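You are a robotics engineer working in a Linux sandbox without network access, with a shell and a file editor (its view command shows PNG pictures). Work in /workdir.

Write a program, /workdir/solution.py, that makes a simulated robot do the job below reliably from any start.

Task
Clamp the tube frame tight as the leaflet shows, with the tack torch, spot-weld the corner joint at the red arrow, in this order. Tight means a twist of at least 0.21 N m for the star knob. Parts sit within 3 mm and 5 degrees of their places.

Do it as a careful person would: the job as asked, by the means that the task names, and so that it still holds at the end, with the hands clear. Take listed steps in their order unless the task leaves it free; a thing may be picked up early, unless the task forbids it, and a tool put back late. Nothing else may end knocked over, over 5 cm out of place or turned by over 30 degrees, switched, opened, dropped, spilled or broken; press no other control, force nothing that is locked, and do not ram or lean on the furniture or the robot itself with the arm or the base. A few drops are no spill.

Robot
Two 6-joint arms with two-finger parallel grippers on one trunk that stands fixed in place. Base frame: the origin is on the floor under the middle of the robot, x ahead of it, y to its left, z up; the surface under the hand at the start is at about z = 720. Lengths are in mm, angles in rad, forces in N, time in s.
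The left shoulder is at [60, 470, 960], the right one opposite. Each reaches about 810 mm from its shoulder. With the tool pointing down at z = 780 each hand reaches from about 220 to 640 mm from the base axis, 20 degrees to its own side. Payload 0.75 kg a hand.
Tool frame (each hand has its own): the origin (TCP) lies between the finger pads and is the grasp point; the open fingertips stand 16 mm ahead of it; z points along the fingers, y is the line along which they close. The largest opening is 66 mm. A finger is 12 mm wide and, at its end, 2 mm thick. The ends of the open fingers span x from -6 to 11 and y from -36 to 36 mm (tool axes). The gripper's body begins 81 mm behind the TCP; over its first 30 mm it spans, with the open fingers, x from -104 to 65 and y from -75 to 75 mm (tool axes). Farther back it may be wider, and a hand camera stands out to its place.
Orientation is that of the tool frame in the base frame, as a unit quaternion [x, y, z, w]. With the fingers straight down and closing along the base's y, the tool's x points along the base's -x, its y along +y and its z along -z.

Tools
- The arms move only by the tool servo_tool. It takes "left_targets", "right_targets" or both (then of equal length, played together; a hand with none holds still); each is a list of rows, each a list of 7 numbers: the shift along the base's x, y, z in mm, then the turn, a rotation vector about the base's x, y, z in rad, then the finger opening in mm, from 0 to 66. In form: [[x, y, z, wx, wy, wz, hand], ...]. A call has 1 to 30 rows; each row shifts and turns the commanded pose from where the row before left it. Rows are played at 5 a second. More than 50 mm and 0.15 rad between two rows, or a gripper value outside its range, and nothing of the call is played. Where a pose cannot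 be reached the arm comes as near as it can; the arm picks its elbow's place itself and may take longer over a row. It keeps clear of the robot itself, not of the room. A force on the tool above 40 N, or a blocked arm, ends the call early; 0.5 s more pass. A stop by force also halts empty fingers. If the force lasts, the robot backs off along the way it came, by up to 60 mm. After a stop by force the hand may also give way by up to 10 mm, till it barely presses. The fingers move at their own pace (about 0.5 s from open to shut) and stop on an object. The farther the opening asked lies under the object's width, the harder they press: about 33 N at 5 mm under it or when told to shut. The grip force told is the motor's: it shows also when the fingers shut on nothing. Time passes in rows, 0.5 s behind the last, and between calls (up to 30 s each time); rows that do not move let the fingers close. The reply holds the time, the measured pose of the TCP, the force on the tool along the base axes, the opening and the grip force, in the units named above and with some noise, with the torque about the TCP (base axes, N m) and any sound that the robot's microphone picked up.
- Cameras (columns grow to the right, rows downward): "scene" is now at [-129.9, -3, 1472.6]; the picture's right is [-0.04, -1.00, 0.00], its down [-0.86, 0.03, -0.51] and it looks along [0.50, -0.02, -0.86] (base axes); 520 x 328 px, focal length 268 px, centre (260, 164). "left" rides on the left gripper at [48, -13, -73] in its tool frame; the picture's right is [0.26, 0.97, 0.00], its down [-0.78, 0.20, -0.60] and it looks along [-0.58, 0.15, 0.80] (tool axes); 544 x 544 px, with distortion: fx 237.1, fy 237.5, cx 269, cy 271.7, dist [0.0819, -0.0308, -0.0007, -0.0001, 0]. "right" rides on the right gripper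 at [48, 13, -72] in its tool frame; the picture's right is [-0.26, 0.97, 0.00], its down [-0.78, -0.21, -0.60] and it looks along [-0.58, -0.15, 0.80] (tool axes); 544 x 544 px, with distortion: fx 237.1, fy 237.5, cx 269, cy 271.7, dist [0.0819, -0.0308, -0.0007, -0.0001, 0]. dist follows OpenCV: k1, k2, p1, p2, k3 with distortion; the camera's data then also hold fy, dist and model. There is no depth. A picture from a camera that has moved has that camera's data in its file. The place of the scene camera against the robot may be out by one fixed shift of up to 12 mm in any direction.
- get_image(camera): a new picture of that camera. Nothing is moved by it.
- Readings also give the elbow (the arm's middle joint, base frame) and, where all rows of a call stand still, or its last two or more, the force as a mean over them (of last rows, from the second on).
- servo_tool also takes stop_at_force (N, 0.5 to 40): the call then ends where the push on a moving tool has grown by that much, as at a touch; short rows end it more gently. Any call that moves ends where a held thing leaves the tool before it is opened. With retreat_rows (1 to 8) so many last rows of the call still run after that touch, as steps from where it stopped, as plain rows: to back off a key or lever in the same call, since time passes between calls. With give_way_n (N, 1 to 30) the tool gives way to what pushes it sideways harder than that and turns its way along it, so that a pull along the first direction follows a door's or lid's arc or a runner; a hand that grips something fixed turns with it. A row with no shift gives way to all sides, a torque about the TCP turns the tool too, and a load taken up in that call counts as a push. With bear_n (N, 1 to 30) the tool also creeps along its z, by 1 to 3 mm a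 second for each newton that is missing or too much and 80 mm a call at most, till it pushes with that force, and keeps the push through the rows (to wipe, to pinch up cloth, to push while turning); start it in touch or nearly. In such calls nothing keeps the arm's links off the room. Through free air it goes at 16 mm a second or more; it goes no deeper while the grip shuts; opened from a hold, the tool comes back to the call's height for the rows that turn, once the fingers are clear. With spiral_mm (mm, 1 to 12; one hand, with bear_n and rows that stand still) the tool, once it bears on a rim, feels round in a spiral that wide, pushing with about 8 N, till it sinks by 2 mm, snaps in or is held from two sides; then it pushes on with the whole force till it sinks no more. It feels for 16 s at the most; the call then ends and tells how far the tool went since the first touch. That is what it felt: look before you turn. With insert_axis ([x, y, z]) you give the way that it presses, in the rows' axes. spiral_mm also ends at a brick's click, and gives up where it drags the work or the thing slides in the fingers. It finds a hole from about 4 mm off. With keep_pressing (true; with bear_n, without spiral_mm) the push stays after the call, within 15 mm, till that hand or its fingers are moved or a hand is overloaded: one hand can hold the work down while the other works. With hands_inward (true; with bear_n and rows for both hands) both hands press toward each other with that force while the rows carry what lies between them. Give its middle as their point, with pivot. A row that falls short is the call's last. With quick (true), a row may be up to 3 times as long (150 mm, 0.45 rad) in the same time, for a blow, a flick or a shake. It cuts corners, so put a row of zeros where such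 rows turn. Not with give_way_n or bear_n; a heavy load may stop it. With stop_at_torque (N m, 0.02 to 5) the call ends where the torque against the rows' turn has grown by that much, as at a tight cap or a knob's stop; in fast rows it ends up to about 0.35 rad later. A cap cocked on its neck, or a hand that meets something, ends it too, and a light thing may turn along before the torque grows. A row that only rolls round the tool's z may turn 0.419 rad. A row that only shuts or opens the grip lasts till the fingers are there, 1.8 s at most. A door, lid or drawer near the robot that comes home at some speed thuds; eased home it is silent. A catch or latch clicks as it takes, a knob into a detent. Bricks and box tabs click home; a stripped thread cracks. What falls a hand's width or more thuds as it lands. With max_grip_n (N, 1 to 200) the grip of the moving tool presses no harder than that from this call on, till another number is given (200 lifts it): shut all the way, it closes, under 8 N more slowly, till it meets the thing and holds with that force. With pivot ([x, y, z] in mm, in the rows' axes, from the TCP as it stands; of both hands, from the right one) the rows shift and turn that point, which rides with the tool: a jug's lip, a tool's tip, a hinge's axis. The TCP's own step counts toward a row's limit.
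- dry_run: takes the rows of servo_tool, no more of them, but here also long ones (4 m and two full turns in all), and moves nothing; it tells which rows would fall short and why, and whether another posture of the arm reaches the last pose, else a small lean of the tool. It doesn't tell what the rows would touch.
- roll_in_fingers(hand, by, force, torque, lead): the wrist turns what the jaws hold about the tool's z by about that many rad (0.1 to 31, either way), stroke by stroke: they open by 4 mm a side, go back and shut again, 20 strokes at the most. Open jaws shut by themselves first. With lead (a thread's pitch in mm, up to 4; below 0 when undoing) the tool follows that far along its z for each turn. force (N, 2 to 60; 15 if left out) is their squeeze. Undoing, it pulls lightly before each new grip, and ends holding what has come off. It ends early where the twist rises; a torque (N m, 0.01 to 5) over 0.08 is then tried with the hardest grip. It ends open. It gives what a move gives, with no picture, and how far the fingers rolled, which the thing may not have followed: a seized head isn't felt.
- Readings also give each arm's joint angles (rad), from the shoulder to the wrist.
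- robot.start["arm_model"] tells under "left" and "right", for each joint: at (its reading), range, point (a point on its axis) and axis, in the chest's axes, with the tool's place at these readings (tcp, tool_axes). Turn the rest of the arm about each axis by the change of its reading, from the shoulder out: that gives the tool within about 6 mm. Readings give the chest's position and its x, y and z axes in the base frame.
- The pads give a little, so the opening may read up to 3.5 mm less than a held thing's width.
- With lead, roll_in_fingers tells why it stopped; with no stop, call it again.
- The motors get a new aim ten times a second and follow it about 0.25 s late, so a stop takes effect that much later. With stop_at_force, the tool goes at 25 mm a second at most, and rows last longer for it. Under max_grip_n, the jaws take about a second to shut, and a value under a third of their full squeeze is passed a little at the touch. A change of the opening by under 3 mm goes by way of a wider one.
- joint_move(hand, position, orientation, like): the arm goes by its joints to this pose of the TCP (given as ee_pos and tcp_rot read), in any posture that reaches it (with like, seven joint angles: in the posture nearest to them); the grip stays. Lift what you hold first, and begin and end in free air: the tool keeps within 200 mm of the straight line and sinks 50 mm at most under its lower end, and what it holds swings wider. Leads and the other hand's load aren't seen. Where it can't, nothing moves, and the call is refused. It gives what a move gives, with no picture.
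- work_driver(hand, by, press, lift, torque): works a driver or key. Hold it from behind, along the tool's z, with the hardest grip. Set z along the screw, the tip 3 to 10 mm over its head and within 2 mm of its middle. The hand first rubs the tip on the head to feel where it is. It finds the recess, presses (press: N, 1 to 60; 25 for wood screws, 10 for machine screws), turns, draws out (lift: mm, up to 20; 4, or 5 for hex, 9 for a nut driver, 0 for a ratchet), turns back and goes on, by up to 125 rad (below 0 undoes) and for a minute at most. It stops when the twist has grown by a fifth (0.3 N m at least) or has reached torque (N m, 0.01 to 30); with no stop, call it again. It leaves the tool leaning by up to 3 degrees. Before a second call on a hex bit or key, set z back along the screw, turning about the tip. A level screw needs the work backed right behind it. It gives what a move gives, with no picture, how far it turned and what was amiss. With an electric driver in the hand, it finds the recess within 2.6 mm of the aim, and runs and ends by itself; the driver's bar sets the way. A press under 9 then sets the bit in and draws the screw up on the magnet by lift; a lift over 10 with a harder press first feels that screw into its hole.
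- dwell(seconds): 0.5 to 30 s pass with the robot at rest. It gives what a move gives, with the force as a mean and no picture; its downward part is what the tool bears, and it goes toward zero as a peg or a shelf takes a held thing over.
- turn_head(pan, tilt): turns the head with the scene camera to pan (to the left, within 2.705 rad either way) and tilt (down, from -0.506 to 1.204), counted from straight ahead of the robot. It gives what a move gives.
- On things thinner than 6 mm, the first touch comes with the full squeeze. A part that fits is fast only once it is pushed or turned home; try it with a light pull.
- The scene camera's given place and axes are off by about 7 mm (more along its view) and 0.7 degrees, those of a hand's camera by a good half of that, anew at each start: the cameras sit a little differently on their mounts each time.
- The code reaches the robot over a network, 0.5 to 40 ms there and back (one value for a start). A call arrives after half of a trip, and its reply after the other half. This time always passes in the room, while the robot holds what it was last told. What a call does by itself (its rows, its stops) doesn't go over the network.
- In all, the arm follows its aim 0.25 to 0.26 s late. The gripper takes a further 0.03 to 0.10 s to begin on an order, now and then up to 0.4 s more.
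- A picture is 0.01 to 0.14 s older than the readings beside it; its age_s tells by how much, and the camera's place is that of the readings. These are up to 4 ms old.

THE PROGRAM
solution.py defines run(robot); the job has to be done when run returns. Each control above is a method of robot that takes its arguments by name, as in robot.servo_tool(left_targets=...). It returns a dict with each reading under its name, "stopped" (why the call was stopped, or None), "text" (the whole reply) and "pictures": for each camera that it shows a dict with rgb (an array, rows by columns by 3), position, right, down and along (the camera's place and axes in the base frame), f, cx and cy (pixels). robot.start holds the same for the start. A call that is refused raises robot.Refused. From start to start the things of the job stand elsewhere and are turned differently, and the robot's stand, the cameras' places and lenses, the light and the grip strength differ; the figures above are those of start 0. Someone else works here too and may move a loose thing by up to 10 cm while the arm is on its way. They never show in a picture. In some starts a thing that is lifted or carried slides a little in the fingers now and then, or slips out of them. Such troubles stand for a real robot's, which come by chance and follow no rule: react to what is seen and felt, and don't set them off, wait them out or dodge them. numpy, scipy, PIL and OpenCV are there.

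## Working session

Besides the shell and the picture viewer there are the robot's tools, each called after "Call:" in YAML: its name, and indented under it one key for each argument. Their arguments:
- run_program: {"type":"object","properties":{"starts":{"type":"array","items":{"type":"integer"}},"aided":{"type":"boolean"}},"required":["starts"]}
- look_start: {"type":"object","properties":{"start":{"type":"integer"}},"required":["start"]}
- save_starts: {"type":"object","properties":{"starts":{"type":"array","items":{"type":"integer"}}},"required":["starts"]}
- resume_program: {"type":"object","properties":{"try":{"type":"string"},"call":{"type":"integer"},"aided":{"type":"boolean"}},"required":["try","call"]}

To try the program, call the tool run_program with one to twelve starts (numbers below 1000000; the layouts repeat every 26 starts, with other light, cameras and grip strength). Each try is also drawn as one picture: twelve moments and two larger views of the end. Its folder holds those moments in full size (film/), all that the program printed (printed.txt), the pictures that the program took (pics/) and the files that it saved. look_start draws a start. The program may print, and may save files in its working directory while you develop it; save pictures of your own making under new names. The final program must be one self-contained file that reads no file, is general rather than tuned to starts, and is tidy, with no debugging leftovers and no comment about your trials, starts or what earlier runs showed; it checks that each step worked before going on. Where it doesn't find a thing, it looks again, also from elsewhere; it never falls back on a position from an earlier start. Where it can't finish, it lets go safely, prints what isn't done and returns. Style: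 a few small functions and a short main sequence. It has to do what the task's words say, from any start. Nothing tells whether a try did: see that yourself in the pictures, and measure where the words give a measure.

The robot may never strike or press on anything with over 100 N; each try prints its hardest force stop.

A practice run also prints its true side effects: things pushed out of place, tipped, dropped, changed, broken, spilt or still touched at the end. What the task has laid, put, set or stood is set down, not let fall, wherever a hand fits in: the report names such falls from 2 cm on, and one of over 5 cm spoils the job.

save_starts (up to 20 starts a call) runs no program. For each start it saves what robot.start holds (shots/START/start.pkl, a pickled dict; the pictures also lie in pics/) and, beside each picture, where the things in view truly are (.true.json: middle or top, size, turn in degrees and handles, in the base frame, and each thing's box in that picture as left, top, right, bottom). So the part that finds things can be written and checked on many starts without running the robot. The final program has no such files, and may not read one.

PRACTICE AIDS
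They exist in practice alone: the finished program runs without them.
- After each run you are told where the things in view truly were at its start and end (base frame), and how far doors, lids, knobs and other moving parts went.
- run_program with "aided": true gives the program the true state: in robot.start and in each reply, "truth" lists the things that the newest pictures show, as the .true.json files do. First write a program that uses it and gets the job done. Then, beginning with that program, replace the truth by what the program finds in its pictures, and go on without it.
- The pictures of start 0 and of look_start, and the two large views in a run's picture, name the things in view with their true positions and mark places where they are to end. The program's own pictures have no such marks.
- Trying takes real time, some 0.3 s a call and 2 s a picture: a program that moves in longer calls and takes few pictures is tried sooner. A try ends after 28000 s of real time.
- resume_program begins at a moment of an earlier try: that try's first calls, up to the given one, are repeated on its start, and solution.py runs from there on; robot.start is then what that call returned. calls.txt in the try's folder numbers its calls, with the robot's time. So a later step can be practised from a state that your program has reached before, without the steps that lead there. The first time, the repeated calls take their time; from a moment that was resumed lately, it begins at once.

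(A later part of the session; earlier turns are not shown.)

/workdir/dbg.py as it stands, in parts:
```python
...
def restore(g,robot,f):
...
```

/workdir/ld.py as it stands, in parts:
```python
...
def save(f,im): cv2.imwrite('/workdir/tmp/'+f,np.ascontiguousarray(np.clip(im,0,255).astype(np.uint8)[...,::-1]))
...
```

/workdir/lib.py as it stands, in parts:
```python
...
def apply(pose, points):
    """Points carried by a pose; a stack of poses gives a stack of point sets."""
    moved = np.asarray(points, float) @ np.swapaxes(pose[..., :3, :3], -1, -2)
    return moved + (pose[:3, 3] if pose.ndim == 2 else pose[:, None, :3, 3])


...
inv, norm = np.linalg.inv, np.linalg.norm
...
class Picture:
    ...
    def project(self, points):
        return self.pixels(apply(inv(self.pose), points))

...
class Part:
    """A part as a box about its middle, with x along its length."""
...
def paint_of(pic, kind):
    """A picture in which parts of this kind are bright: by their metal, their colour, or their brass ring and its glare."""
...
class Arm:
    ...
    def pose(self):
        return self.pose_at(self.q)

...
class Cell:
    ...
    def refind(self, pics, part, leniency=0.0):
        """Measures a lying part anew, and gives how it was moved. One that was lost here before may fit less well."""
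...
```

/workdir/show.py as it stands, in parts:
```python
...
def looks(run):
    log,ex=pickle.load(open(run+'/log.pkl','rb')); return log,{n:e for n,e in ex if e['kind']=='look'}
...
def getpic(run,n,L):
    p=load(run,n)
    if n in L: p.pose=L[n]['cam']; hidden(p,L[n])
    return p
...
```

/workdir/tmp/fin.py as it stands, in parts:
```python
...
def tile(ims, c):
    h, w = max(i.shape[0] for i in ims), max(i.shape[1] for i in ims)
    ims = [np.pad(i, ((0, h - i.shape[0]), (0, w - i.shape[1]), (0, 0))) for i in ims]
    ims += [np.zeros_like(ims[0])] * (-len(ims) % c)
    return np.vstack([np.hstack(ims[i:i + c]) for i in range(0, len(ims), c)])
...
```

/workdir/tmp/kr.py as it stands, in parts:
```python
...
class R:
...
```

```bash
cd /workdir && cat > tmp/kr2.py <<'E'
exec(open('/workdir/tmp/kr.py').read().split("for run in sorted")[0])
lib.LOG=sys.stdout
ims=[]
for run,n in (('062_start184',641),('062_start187',593),('068_start427',576),('068_start427',574),('062_start199',766),('068_start407',789)):
    run='/workdir/runs/'+run; log,L=looks(run); e=L[n]; p=getpic(run,n,L)
    cell=dbg.restore(lib.__dict__,R(),glob.glob(run+'/state_*.pkl')[0]); cell.parts=[Part(k,pose) for k,pose in e['parts']]
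    knob=min([q for q in cell.parts if q.kind=='star knob'],key=lambda q:norm((q.pose-e['tool'])[:2,3])); print(knob.pose[:3,3])
    u,v=p.project(apply(knob.pose,[(0,0,10)]))[0].astype(int); h=45
    f=paint_of(p,'star knob')
    ims+=[cv2.resize(np.ascontiguousarray(x[v-h:v+h,u-h:u+h]),(270,270),interpolation=cv2.INTER_CUBIC) for x in (p.rgb,np.dstack([f+60]*3))]
    try: cell.refind([p],knob,0)
    except Again: print('LOST')
save('a.png',tile(ims,6))
E
python3 tmp/kr2.py; grep -B1 -A1 -E "^\[(641) " runs/062_start184/dbg.txt | cut -c1-200
```

```text
[-58. -50.  30.]
 refind star knob [ 0.   -0.03 -0.03 -0.03 -0.03 -0.03 -0.03 -0.03 -0.03 -0.06 -0.06 -0.06 -0.06 -0.06 -0.06 -0.06 -0.06] None [ 0.  0.  0.  0.  0. -0.] 
LOST
[-58. -50.  30.]
 refind star knob [ 0.   -0.03 -0.03 -0.03 -0.03 -0.03 -0.03 -0.03 -0.03 -0.06 -0.06 -0.06 -0.06 -0.06  0.4  -0.06 -0.06] (24, 11, 0, 0) [-12.11 -16.79  -0.    -0.     0.    -0.  ] 
LOST
[ -71.62 -412.43   -2.  ]
 refind star knob [ 0.42 -0.03 -0.03  0.68  0.64  0.55  0.43  0.39  0.43 -0.06 -0.06  0.65 -0.06 -0.06 -0.06  0.44  0.44] (24, 12, 0, 0) [ 0.28  6.05  0.4   0.    0.   -0.  ] 
[ -73. -414.   -2.]
 refind star knob [ 0.84  0.81  0.81  0.81  0.81  0.81  0.81  0.81  0.81 -0.06  0.78  0.78 -0.06 -0.06 -0.06  0.78 -0.06] (24, 24, 0, 0) [ 1.06 -0.58 -0.92 -0.   -0.   -0.  ] 
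[ 184.14 -492.24   -2.  ]
 refind star knob [ 0.84  0.81  0.81  0.81  0.81  0.81  0.81  0.81  0.81  0.78  0.78 -0.06 -0.06  0.77 -0.06 -0.06 -0.06] (24, 20, 0, 0) [ 3.11  1.57 -1.46 -0.   -0.   -0.  ] 
[-58.  50.  30.]
 refind star knob [ 0.    0.81  0.39  0.43 -0.03 -0.03  0.64 -0.03  0.81  0.78  0.4   0.4  -0.06 -0.06  0.52 -0.06 -0.06] (24, 14, 0, 0) [ 7.58 -0.5  -0.   -0.    0.    0.  ] 
[634 1057s] LEG star knob [  0. 100.] from [-58. -50.  30.] left s 0.0 lean -10.0 cost [0.88 0.63 0.16] True
[641 1077s] refind star knob [0.84 0.51 0.81 0.38 0.32] (24, 9, 0, 0) [-0.07 -2.27 -0.13  0.   -0.88  0.  ] T-err [ 0.07  0.27 -0.13] yaw -4.0 tilt 0/0.9
[641 1077s]    take (np.float64(0.7), array([ 0.,  0., 28.]), None)
[643 1079s] refind star knob [ 0.84  0.81  0.81  0.44 -0.06] (24, 12, 0, 0) [ 0.36  0.45 -0.   -0.    0.    0.  ] T-err [-0.28 -0.19 -0.13] yaw -4.0 tilt 0/0.9
```

```bash
cd /workdir && wc -l src/*.py && cat src/f_cell.py
```

```text
  114 src/a_geometry.py
  230 src/b_vision.py
  316 src/c_parts.py
  284 src/d_arm.py
  210 src/e_plan.py
  420 src/f_cell.py
   83 src/g_fit.py
  107 src/h_knob.py
  127 src/i_torch.py
   65 src/z_main.py
 1956 total


# ---------------------------------------------------------------- the work cell

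SCENE_ERROR = np.array([10, 10, 10, 0.012, 0.012, 0.012])
UNCALIBRATED = np.array([15, 15, 15, 0.06, 0.06, 0.06])
CALIBRATED = np.array([1.5, 1.5, 1.5, 0.005, 0.005, 0.005])
ASKEW, PULLED_BY_LEAD = np.array([(1, 1, 0.3, 0.002, 0.01, 0.01), (0, 0.5, 0, 0.01, 0, 0.04)])
SLIDE, FAR_SLIDE, KNOB_SLIDE = np.array([(1, 0.03, 0.7, 0.001, 0.03, 0.0007), (3, 0.3, 1.5, 0.002, 0.08, 0.003),
                                         (3, 0.3, 1.5, 0, 0, 0)])
JIG_VIEWS = ((-170, 0, 200, 0, 0), (-110, 70, 110, -25, -10), (-110, -70, 110, 25, -10), (-60, 0, 80, 0, 20),
             (-40, -50, 90, 70, 15), (0, 0, 120, 130, 25), (20, 0, 90, 160, 25), (-130, 0, 75, 0, 0),
             (-40, 50, 90, -70, 15), (0, 0, 120, -130, 25))
SPOTS = np.array([(-90, -340), (-90, -500), (80, -310), (100, -520), (220, -400), (200, -220), (-165, -170), (-70, -290),
                  (-70, -560), (-165, 0), (0, -110), (0, 90), (180, -50), (-110, 270), (100, 270), (-110, 450), (100, 450)])


class Cell:
    """The bench as the robot knows it."""

    def __init__(self, robot):
        self.robot, self.parts, self.gone, self.surveys = robot, [], [], 0
        self.arms = self.left, self.right = [Arm(robot, side) for side in ("left", "right")]
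        self.fixed, self.fixtures, self.joint, self.base = [], STUDS, None, np.eye(4)
        self.gains = white_balance(robot.start["pictures"]["scene"])

    def covers(self, without=None):
        """What can hide other things from a camera."""
        return self.fixtures + [box for part in self.parts if part is not without for box in part.boxes]

    def obstacles(self, without=None):
        return self.fixed + self.covers(without)

    def other(self, arm):
        return self.right if arm is self.left else self.left

    def in_way_of(self, arm):
        return self.obstacles(arm.load) + carried(self.other(arm).pose, HAND_BOXES)

    def supports(self):
        return JIG + [part.box for part in self.parts if part.placed]

    def scene_picture(self):
        pic = Picture(self.robot.get_image(camera="scene")["pictures"]["scene"], self.gains)
        pic.pose = self.base @ pic.read
        return pic

    def find_station(self):
        """Finds the jig, its arrow, the torch and START with the head's camera."""
        for arm in self.arms:
            arm.jump(arm.rest_pose())
            arm.parked = True
        self.base = shift(z=TABLE - BENCH_HEIGHT)
        for pan, tilt in ((None, None), (0, 1.0), (-0.3, 0.9), (0.3, 0.9)):
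            if pan is not None:
                self.robot.turn_head(pan=pan, tilt=tilt)
            pic = self.scene_picture()
            if match_blocks(pic, SCENE_ERROR) and track_jig(pic, SCENE_ERROR, reaches=(3, 2, 1.5)) is not None:
                self.joint, torch, button = find_joint(pic), find_torch(pic), find_button(pic)
                if self.joint is not None and torch and button:
                    break
        else:
            raise Failed("the jig with its arrow, the torch and START are not all to be seen")
        self.base, self.parts = pic.pose @ inv(pic.read), [torch]
        for arm in self.arms:
            arm.base = arm.fitted_base = arm.rough_base = self.base
        self.fixed = GROUND + SURROUNDINGS + carried(self.base, TRUNK)
        self.fixtures = STUDS + carried(torch.pose, STAND) + carried(button.pose, BUTTON_BOX)

    def calibrate(self, arm):
        self.make_room(arm)
        for count, view in enumerate(2 * JIG_VIEWS):
            if count >= len(JIG_VIEWS) and len(arm.views) >= 8:
                break
            self.travel(arm, arm.view_of((0, 0), *view))
            pic = arm.picture()
            if arm.views or match_blocks(pic, UNCALIBRATED):
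                spread = track_jig(pic, UNCALIBRATED)
                log("calib", arm.side, getattr(pic, "info", None), (pic.pose - arm.pose @ arm.mount)[:3, 3])  #DBG
                if spread is not None:
                    arm.calibrate(pic, spread)
        log("calibrated", arm.offsets * 1000, untwist(inv(arm.read_mount) @ arm.mount) * [1, 1, 1, 1000, 1000, 1000])  #DBG
        if len(arm.views) < 6:
            raise Failed(f"the {arm.side} camera does not see the jig well enough")

    def look(self, arm):
        """A picture from the hand. Where it shows the jig, it corrects the arm's pose."""
        base, arm.base = arm.base, arm.fitted_base
        pic = arm.picture()
        if track_jig(pic, CALIBRATED, self.covers(), (6, 3, 1.5)) is None:
            pic.pose = base @ inv(arm.base) @ pic.pose
        arm.base = pic.pose @ inv(arm.pose @ arm.mount) @ arm.base
        arm.place_load()
        self.robot.note(kind="look", side=arm.side, cam=pic.pose, tool=arm.pose, width=arm.width, mount=arm.mount, parts=[(p.kind, p.pose) for p in self.parts], load=self.parts.index(arm.load) if arm.load in self.parts else None, info=getattr(pic, "info", None))  #DBG
        return pic

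    def route(self, arm, goal, width):
        """Rows of joint values that lead to a pose over whatever is in the way, no higher than needed."""
        boxes, points = self.in_way_of(arm), hand_points(width)
        if arm.load:
            points = np.r_[points, apply(arm.hold, arm.load.points)]
        start, ways = arm.pose_at(arm.target), []
        wanted = min(18, *(clearance(apply(pose, points), boxes) - 2 for pose in (start, goal)))
        for bow, height in itertools.product((0, 40, 80), np.arange(min(start[2, 3], goal[2, 3], 290), 300, 15)):
            joints = arm.way_over(start, goal, height, bow)
            lacking = np.maximum([wanted - clearance(apply(arm.pose_at(q), points), boxes) for q in joints], 0)
            ways.append(((lacking ** 3).sum() + (height + bow) / 10, joints))
            if not lacking.any():
                log("bowed", bow, height) if bow else 0  #DBG
                return joints
        log("tight travel", min(way[0] for way in ways), wanted, [round(clearance(apply(arm.pose_at(q), points), boxes)) for q in min(ways, key=lambda way: way[0])[1]])  #DBG
        return min(ways, key=lambda way: way[0])[1]

    def travel(self, arm, goal, grip=None):
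        """Moves to a pose; where the arm is stopped, it rises and sets out anew."""
        arm.grip = arm.grip if grip is None else grip
        for _ in range(3):
            if not arm.aim_known:
                arm.go(shift(z=40) @ arm.pose)
                arm.jump(arm.pose)
            if arm.play(self.route(arm, goal, max(arm.width, arm.grip))):
                return
        raise Again(f"the {arm.side} arm is blocked")

    def park(self, arm):
        if not arm.parked:
            arm.base = arm.fitted_base
            self.travel(arm, arm.rest_pose(), OPEN)
            arm.parked = True

    def make_room(self, arm):
        self.park(self.other(arm))

    def still_there(self, pic, part):
        if part.placed:
            return "tube" not in part.kind or fills_seat(pic, part)
        return part.kind not in BARS or not part.on_table or fit_lying([pic], part, self.covers(part)) > 0.6

    def survey(self):
        """Checks that the parts lie where they did, and seeks the others: first where they got lost,
        then with the head's camera, then all over the bench."""
        self.let_go()
        pic = self.scene_picture()
        lost = [part for part in self.parts if part.lost]
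        self.gone += lost
        self.parts = [part for part in self.parts if not part.lost]
        self.parts = [part for part in self.parts if self.still_there(pic, part)]
        places = [part.pose[:2, 3] for part in lost]
        self.seek(places)
        self.gather([pic], 1.8)
        if self.missing("tack torch"):
            self.parts += filter(None, [find_torch(pic)])
        self.surveys += 1
        spots = SPOTS + 30 * circle(7)[3 * self.surveys % 7] * (self.surveys > 2)
        self.seek(sorted(spots, key=lambda spot: min([norm(spot - place) for place in places] or [0])))
        log("survey", [(p.kind[:3], *map(round, p.pose[:3, 3]), round(yaw_of(p.pose) / DEG)) for p in self.parts if not p.placed])  #DBG

    def gather(self, pics, least):
        """Adds the missing tubes, or the bar, as far as the pictures show them that clearly.
        Where one got lost, only two pictures count."""
        for kind in filter(self.missing, BARS):
            supports = JIG + [part.box for part in self.parts if part.kind in BARS]
            for part in find_bars(pics, kind, self.covers(), supports):
                known = any(overlap(part, other) for other in self.parts)
                void = len(pics) == 1 and self.was_lost(part)
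                log("found", len(pics), kind, part.pose[:3, 3], round(part.score, 2), known, void, self.robot.truth(part)) if self.gone else 0  #DBG
                if part.score > least and self.missing(kind) and not known and not void:
                    self.parts.append(part)

    def was_lost(self, part):
        return any(norm(part.pose[:3, 3] - other.pose[:3, 3]) < 8 for other in self.gone)

    def view(self, spot, aside=0):
        """A hand's picture of a spot on the bench."""
        arm = self.right if spot[1] < 100 else self.left
        self.make_room(arm)
        poses = [arm.view_of(spot, ahead, aside, 135, -aside / 3, 0) for ahead in range(-45, -300, -40)]
        self.travel(arm, next(pose for pose in [*poses, arm.rest_pose()] if self.free(arm, pose)), OPEN)
        return self.look(arm)

    def free(self, arm, pose, margin=8):
        return arm.spare_reach(pose) >= 0 and clearance(apply(pose, hand_points(OPEN)), self.in_way_of(arm)) > margin

    def seek(self, spots):
        """Looks at the spots in turn till all parts are known."""
        for spot in spots:
            if not self.right.views or not any(map(self.missing, (*BARS, "star knob"))):
                return
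            pics = [self.view(spot, aside) for aside in ((-50, 50) if any(map(self.missing, BARS)) else (0,))]
            self.gather(pics, 1.0)
            for knob in (knob for pic in pics for knob in find_knobs(pic, spot, self.supports(), self.fixtures)):
                known = any(norm((knob.pose - part.pose)[:2, 3]) < 28 for part in self.parts if part.kind == "star knob")
                log("knob?", spot, knob.pose[:2, 3], knob.score, self.robot.truth(knob)) if not known else 0  #DBG
                if self.missing("star knob") and not known:
                    knob.placed = clearance(knob.pose[None, :3, 3], STUDS) < 0.5
                    self.parts.append(knob)

    def missing(self, kind):
        return COUNTS[kind] - sum(part.kind == kind for part in self.parts)

    def in_sight(self, part, camera):
        """Whether most of a part's edges show to a camera in that pose."""
        edges = apply(part.pose, box_edges(part, apply(inv(part.pose), camera[:3, 3]))[0][:, 0])
        return behind(camera[:3, 3], edges, overhead_of(part.pose, self.covers(part))).mean() < 0.4

    def views(self, arm, part, stop, count):
        """Pictures of the part at a stop, from above it; two are taken from both sides."""
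        axis, pics = (stop.tool @ arm.mount)[:3, 2], []
        for aside in (0, -35, 35, -70, 70) if count == 1 else (-35, 35, -70, 70, 0):
            for back in (-60 * axis + [0, 0, 45], -30 * axis + [0, 0, 60], [0, 0, 80], [0, 0, 30] + stop.away):
                pose = shift(*back) @ stop.tool @ shift(y=aside)
                if len(pics) < count and self.free(arm, pose) and self.in_sight(part, pose @ arm.mount):
                    self.travel(arm, pose, OPEN)
                    pics.append(self.look(arm))
                    break
        if not pics:
            self.travel(arm, shift(*stop.away) @ stop.tool, stop.opening)
        return pics or [self.look(arm)]

    def refind(self, pics, part, leniency=0.0):
        """Measures a lying part anew, and gives how it was moved. One that was lost here before may fit less well."""
        if not any(self.in_sight(part, pic.pose) for pic in pics):
            return np.eye(4)
        before, fits = part.pose, []
        start = lay(part.kind, *before[:2, 3], yaw_of(before), []).pose if part.on_table else before
        least = 0.65 if (part.on_table or part.placed) and not self.was_lost(part) else 0.4
        ways = circle(8 if part.kind == "star knob" else 2)
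        tries = [(step, "all" if part.on_table else "clear", norm(step) / 200) for step in ((0, 0), *6 * ways, *12 * ways)]
        for step, ends, doubt in tries + [((0, 0), "none", 0.3)] * self.was_lost(part):
            part.pose = start @ shift(*step)
            fits.append((fit_lying(pics, part, self.covers(part), 8, 10, ends) - doubt, part.pose))
        score, part.pose = max(fits, key=lambda fit: fit[0])
        log("refind", part.kind, np.array([f[0] for f in fits]), getattr(part, "info", None), untwist(inv(before) @ part.pose) * [1, 1, 1, 57, 57, 57], self.robot.truth(part))  #DBG
        if score < least - leniency:
            part.pose, part.lost = before, True
            raise Again(f"the {part.kind} is not where it was")
        return part.pose @ inv(before)

    def inspect(self, arm, part, stop):
        """Checks from close by that a part still lies at a stop, and gives how it was moved."""
        self.make_room(arm)
        level = part.on_table or part.placed or part.kind == "star knob"
        return self.refind(self.views(arm, part, stop, 1 if level else 2), part)

    def watch(self, arm):
        """Measures how the held part sits in the fingers. At first it may sit askew; later it may slide,
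        swing or spring back to where it sat before. A knob's ring does not tell a swing. Gives whether it was seen."""
        pic, part, best = self.look(arm), arm.load, 0.45
        usual = np.maximum(SLIDE if arm.holds else ASKEW, (part.kind == "tack torch") * PULLED_BY_LEAD)
        wide, pitches = (KNOB_SLIDE, [0]) if part.kind == "star knob" else (FAR_SLIDE, [0, -7, 7, -14, 14])
        near = [(hold, usual, (7, 3, 1.5)) for hold in arm.holds[::-1] or [arm.hold]]
        far = [(shift(z=10) @ ry(pitch * DEG) @ shift(z=-10) @ near[0][0], np.maximum(usual, wide), (16, 7, 3, 1.5))
               for pitch in pitches]
        for index, (hold, sigma, reaches) in enumerate(near + far):
            part.pose = arm.pose @ hold
            score = fit_box([pic], part, sigma, reaches, self.covers(part), "clear") - 0.12 * (index > 0)
            log("watch", index, len(near), round(float(score), 2), getattr(part, "info", None), untwist(inv(arm.pose @ near[0][0]) @ part.pose) * [1, 1, 1, 57, 57, 57], self.robot.truth(part)) if score > best else 0  #DBG
            if score > best:
                best, arm.hold, anew = score, inv(arm.pose) @ part.pose, index > 0 or not arm.holds
            if best > 0.6:
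                break
        if best > 0.45 and anew:
            arm.holds.append(arm.hold)
        arm.place_load()
        return best > 0.45

    def take(self, leg, part):
        """Picks a part up, after a last look at it."""
        arm, stop = leg.arm, leg.take
        self.travel(arm, shift(*stop.away) @ stop.tool, stop.opening)
        tool = self.refind([self.look(arm)], part, 0.15 * (not part.on_table)) @ stop.tool
        arm.settle(shift(*0.8 * stop.away) @ tool, (4, 1.5, 4))
        if not arm.settle(tool, (3, 1.5, 2), stop.away / 4):
            arm.go(shift(*stop.away) @ tool)
            raise Again(f"the fingers did not get down to the {part.kind}")
        lying = inv(arm.pose) @ tool @ inv(leg.grasp)
        arm.set_grip(0, 1)
        log("gripped", arm.width, untwist(inv(tool) @ arm.pose)[:3], arm.reply[arm.side + "_gripper_force"])  #DBG
        if not -6.5 < arm.width - 2 * part.half[1] < 9:
            part.lost = True
            arm.set_grip(stop.opening, 1)
            arm.go(shift(*stop.away) @ tool)
            raise Again(f"the fingers missed the {part.kind}")
        arm.load, arm.hold, arm.holds = part, inv(leg.grasp), []
        arm.hold[[0, 2], 3] = lying[[0, 2], 3]
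        if stop.pull is not None:
            arm.go(shift(*stop.pull) @ tool, pace=5)
            tool, stop.away = shift(*stop.pull[:2]) @ tool, UP
        arm.way_back = arm.base, Leg(arm, leg.grasp, None, Stop(0, tool, stop.away, stop.opening), 0)
        arm.go(shift(*stop.away) @ tool, pace=8)
        self.watch(arm)

    def steer(self, arm, pose, tolerance, limit=10.0):
        """Lowers the held part to a pose, again and again till its ends are within the tolerances along its axes."""
        for attempt in range(8):
            arm.go(shift(z=7) @ pose @ inv(arm.hold), pose @ inv(arm.hold))
            if not attempt:
                self.watch(arm)
            error = abs(arm.load.off(pose))
            log("steer", arm.load.off(pose).ravel())  #DBG
            if (error < np.array(tolerance) * (1 + attempt / 8)).all():
                return
            if attempt > 2 and error.max() > limit:
                raise Again(f"the {arm.load.kind} does not get to its place as it is held")

    def release(self, arm, stop):
        arm.ease()
        part, arm.load = arm.load, None
        arm.set_grip(stop.opening, 1)
        arm.go(shift(*stop.away) @ arm.pose, pace=8)
        return part

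    def set_down(self, leg):
        """Lays the held part on a rest. Where it lands too high, it is lifted and aimed anew."""
        arm, pose = leg.arm, leg.leave.tool @ inv(leg.grasp)
        for _ in range(3):
            self.travel(arm, shift(*leg.leave.away) @ pose @ inv(arm.hold))
            self.watch(arm)
            self.steer(arm, shift(z=leg.leave.away[2] / 2) @ pose, (3, 2, 5), np.inf)
            arm.go(shift(z=-4) @ pose @ inv(arm.hold), pace=4, free=False)
            log("down", arm.load.off(pose).ravel())  #DBG
            if arm.load.off(pose)[:, 2].mean() < 8:
                break
        self.release(arm, leg.leave).pose = pose

    def put_back(self, arm):
        """Lays the held part where it was taken from."""
        arm.base, leg = arm.way_back
        self.set_down(leg)

    def rests(self, part):
        others = [other.box for other in self.parts if other is not part and not other.placed]
        return rests_for(part, self.supports(), STUDS + others)

    def choose(self, kind, goal):
        """A loose part of this kind, its next carry, and whether that ends at the goal."""
        for arm in self.arms:
            arm.base = arm.fitted_base
        loose, plans = [part for part in self.parts if part.kind == kind and not part.placed], []
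        loose.sort(key=lambda part: norm(part.pose[:2, 3] - goal[:2, 3]) - 40 * part.pose[2, 3])
        for part in loose:
            plan = plan_leg(self.arms, part, goal, self.rests(part), self.obstacles(part))
            plans += [(part, *plan)] if plan else []
            if not part.on_table and not plan:
                self.shove(part, goal)
            if plan and (plan[0].cost < 20 or not part.on_table):
                return plans[-1]
        if plans:
            return min(plans, key=lambda plan: plan[1].cost)
        for part in loose:
            self.shove(part, goal)
        raise Again(f"no {kind} is within reach")

    def shove(self, part, goal):
        """Pushes a part that the fingers cannot get at to where they can, if there is a way."""
        boxes = self.obstacles(part)
        for moved, (arm, tools) in shoves(self.arms, part, self.supports(), boxes):
            if plan_leg(self.arms, moved, goal, self.rests(moved), boxes):
                log("SHOVE", part.kind, part.pose[:3, 3], moved.pose[:3, 3], arm.side, tools[1][:3, 2])  #DBG
                self.make_room(arm)
                self.travel(arm, tools[0], 0)
                self.look(arm)
                if arm.settle(tools[1], (2, 2, 2)):
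                    arm.go(tools[2], pace=4, free=False)
                arm.go(tools[3] @ inv(tools[2]) @ arm.pose)
                part.pose, part.lost = moved.pose, True
                raise Again(f"the {part.kind} had to be pushed clear")

    def lay_flat(self, leg, part):
        """Lays a tube that is held across its corners on a rest, where it falls on a face."""
        stops = [best_stop(leg.arm, part, leg.grasp, equal_poses(part, rest), rest, self.obstacles(part))
                 for rest in self.rests(part)]
        leg.leave = min(filter(None, stops), key=lambda stop: stop.cost, default=leg.leave)
        self.set_down(leg)

    def bring(self, kind, goal, fit):
        """Sees to it that a part of this kind is at the goal, where `fit` puts it in. Gives the part."""
        for part in self.parts:
            if part.placed and norm(part.pose[:3, 3] - goal[:3, 3]) < 12:
                return part
        for _ in range(5):
            part, leg, last = self.choose(kind, goal)
            log("LEG", kind, goal[:2, 3], "from", part.pose[:3, 3].round(), leg.arm.side, "s", (leg.grasp @ FINGERTIP)[0, 3].round(), "lean", (np.arcsin(leg.grasp[0, 2]) / DEG).round(), "cost", np.array([leg.cost, leg.take.cost, leg.leave.cost]), last or (leg.leave.tool @ inv(leg.grasp))[:3, 3])  #DBG
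            self.inspect(leg.arm, part, leg.take)
            boxes = self.obstacles(part)
            leg.take = stop_to_take(leg.arm, part, leg.grasp, boxes, pulls_for(part, boxes))
            log("   take", leg.take and (round(leg.take.cost, 1), leg.take.away, leg.take.pull))  #DBG
            if not leg.take:
                continue
            self.take(leg, part)
            if not last:
                self.set_down(leg)
            elif leg.arm.width > 2 * part.half[1] + 2.5:
                self.lay_flat(leg, part)
            else:
                fit(self, leg)
                part.pose, part.placed = goal, True
                return part
        raise Again(f"the {kind} does not get to its place")

    def let_go(self):
        """Puts back what a hand holds, and takes both hands out of the way."""
        for arm in self.arms:
            if arm.load:
                self.make_room(arm)
                self.put_back(arm)
        for arm in self.arms:
            self.park(arm)

    def persist(self, step, *details):
        """Does a step. After a trouble it looks over the bench and begins the step anew."""
        for attempt in range(10):
            try:
                if attempt:
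                    self.survey()
                return step(self, *details)
            except Again as trouble:
                print(f"Looking again: {trouble}.")
                log("AGAIN", trouble)  #DBG
        raise Failed("too many troubles")
```

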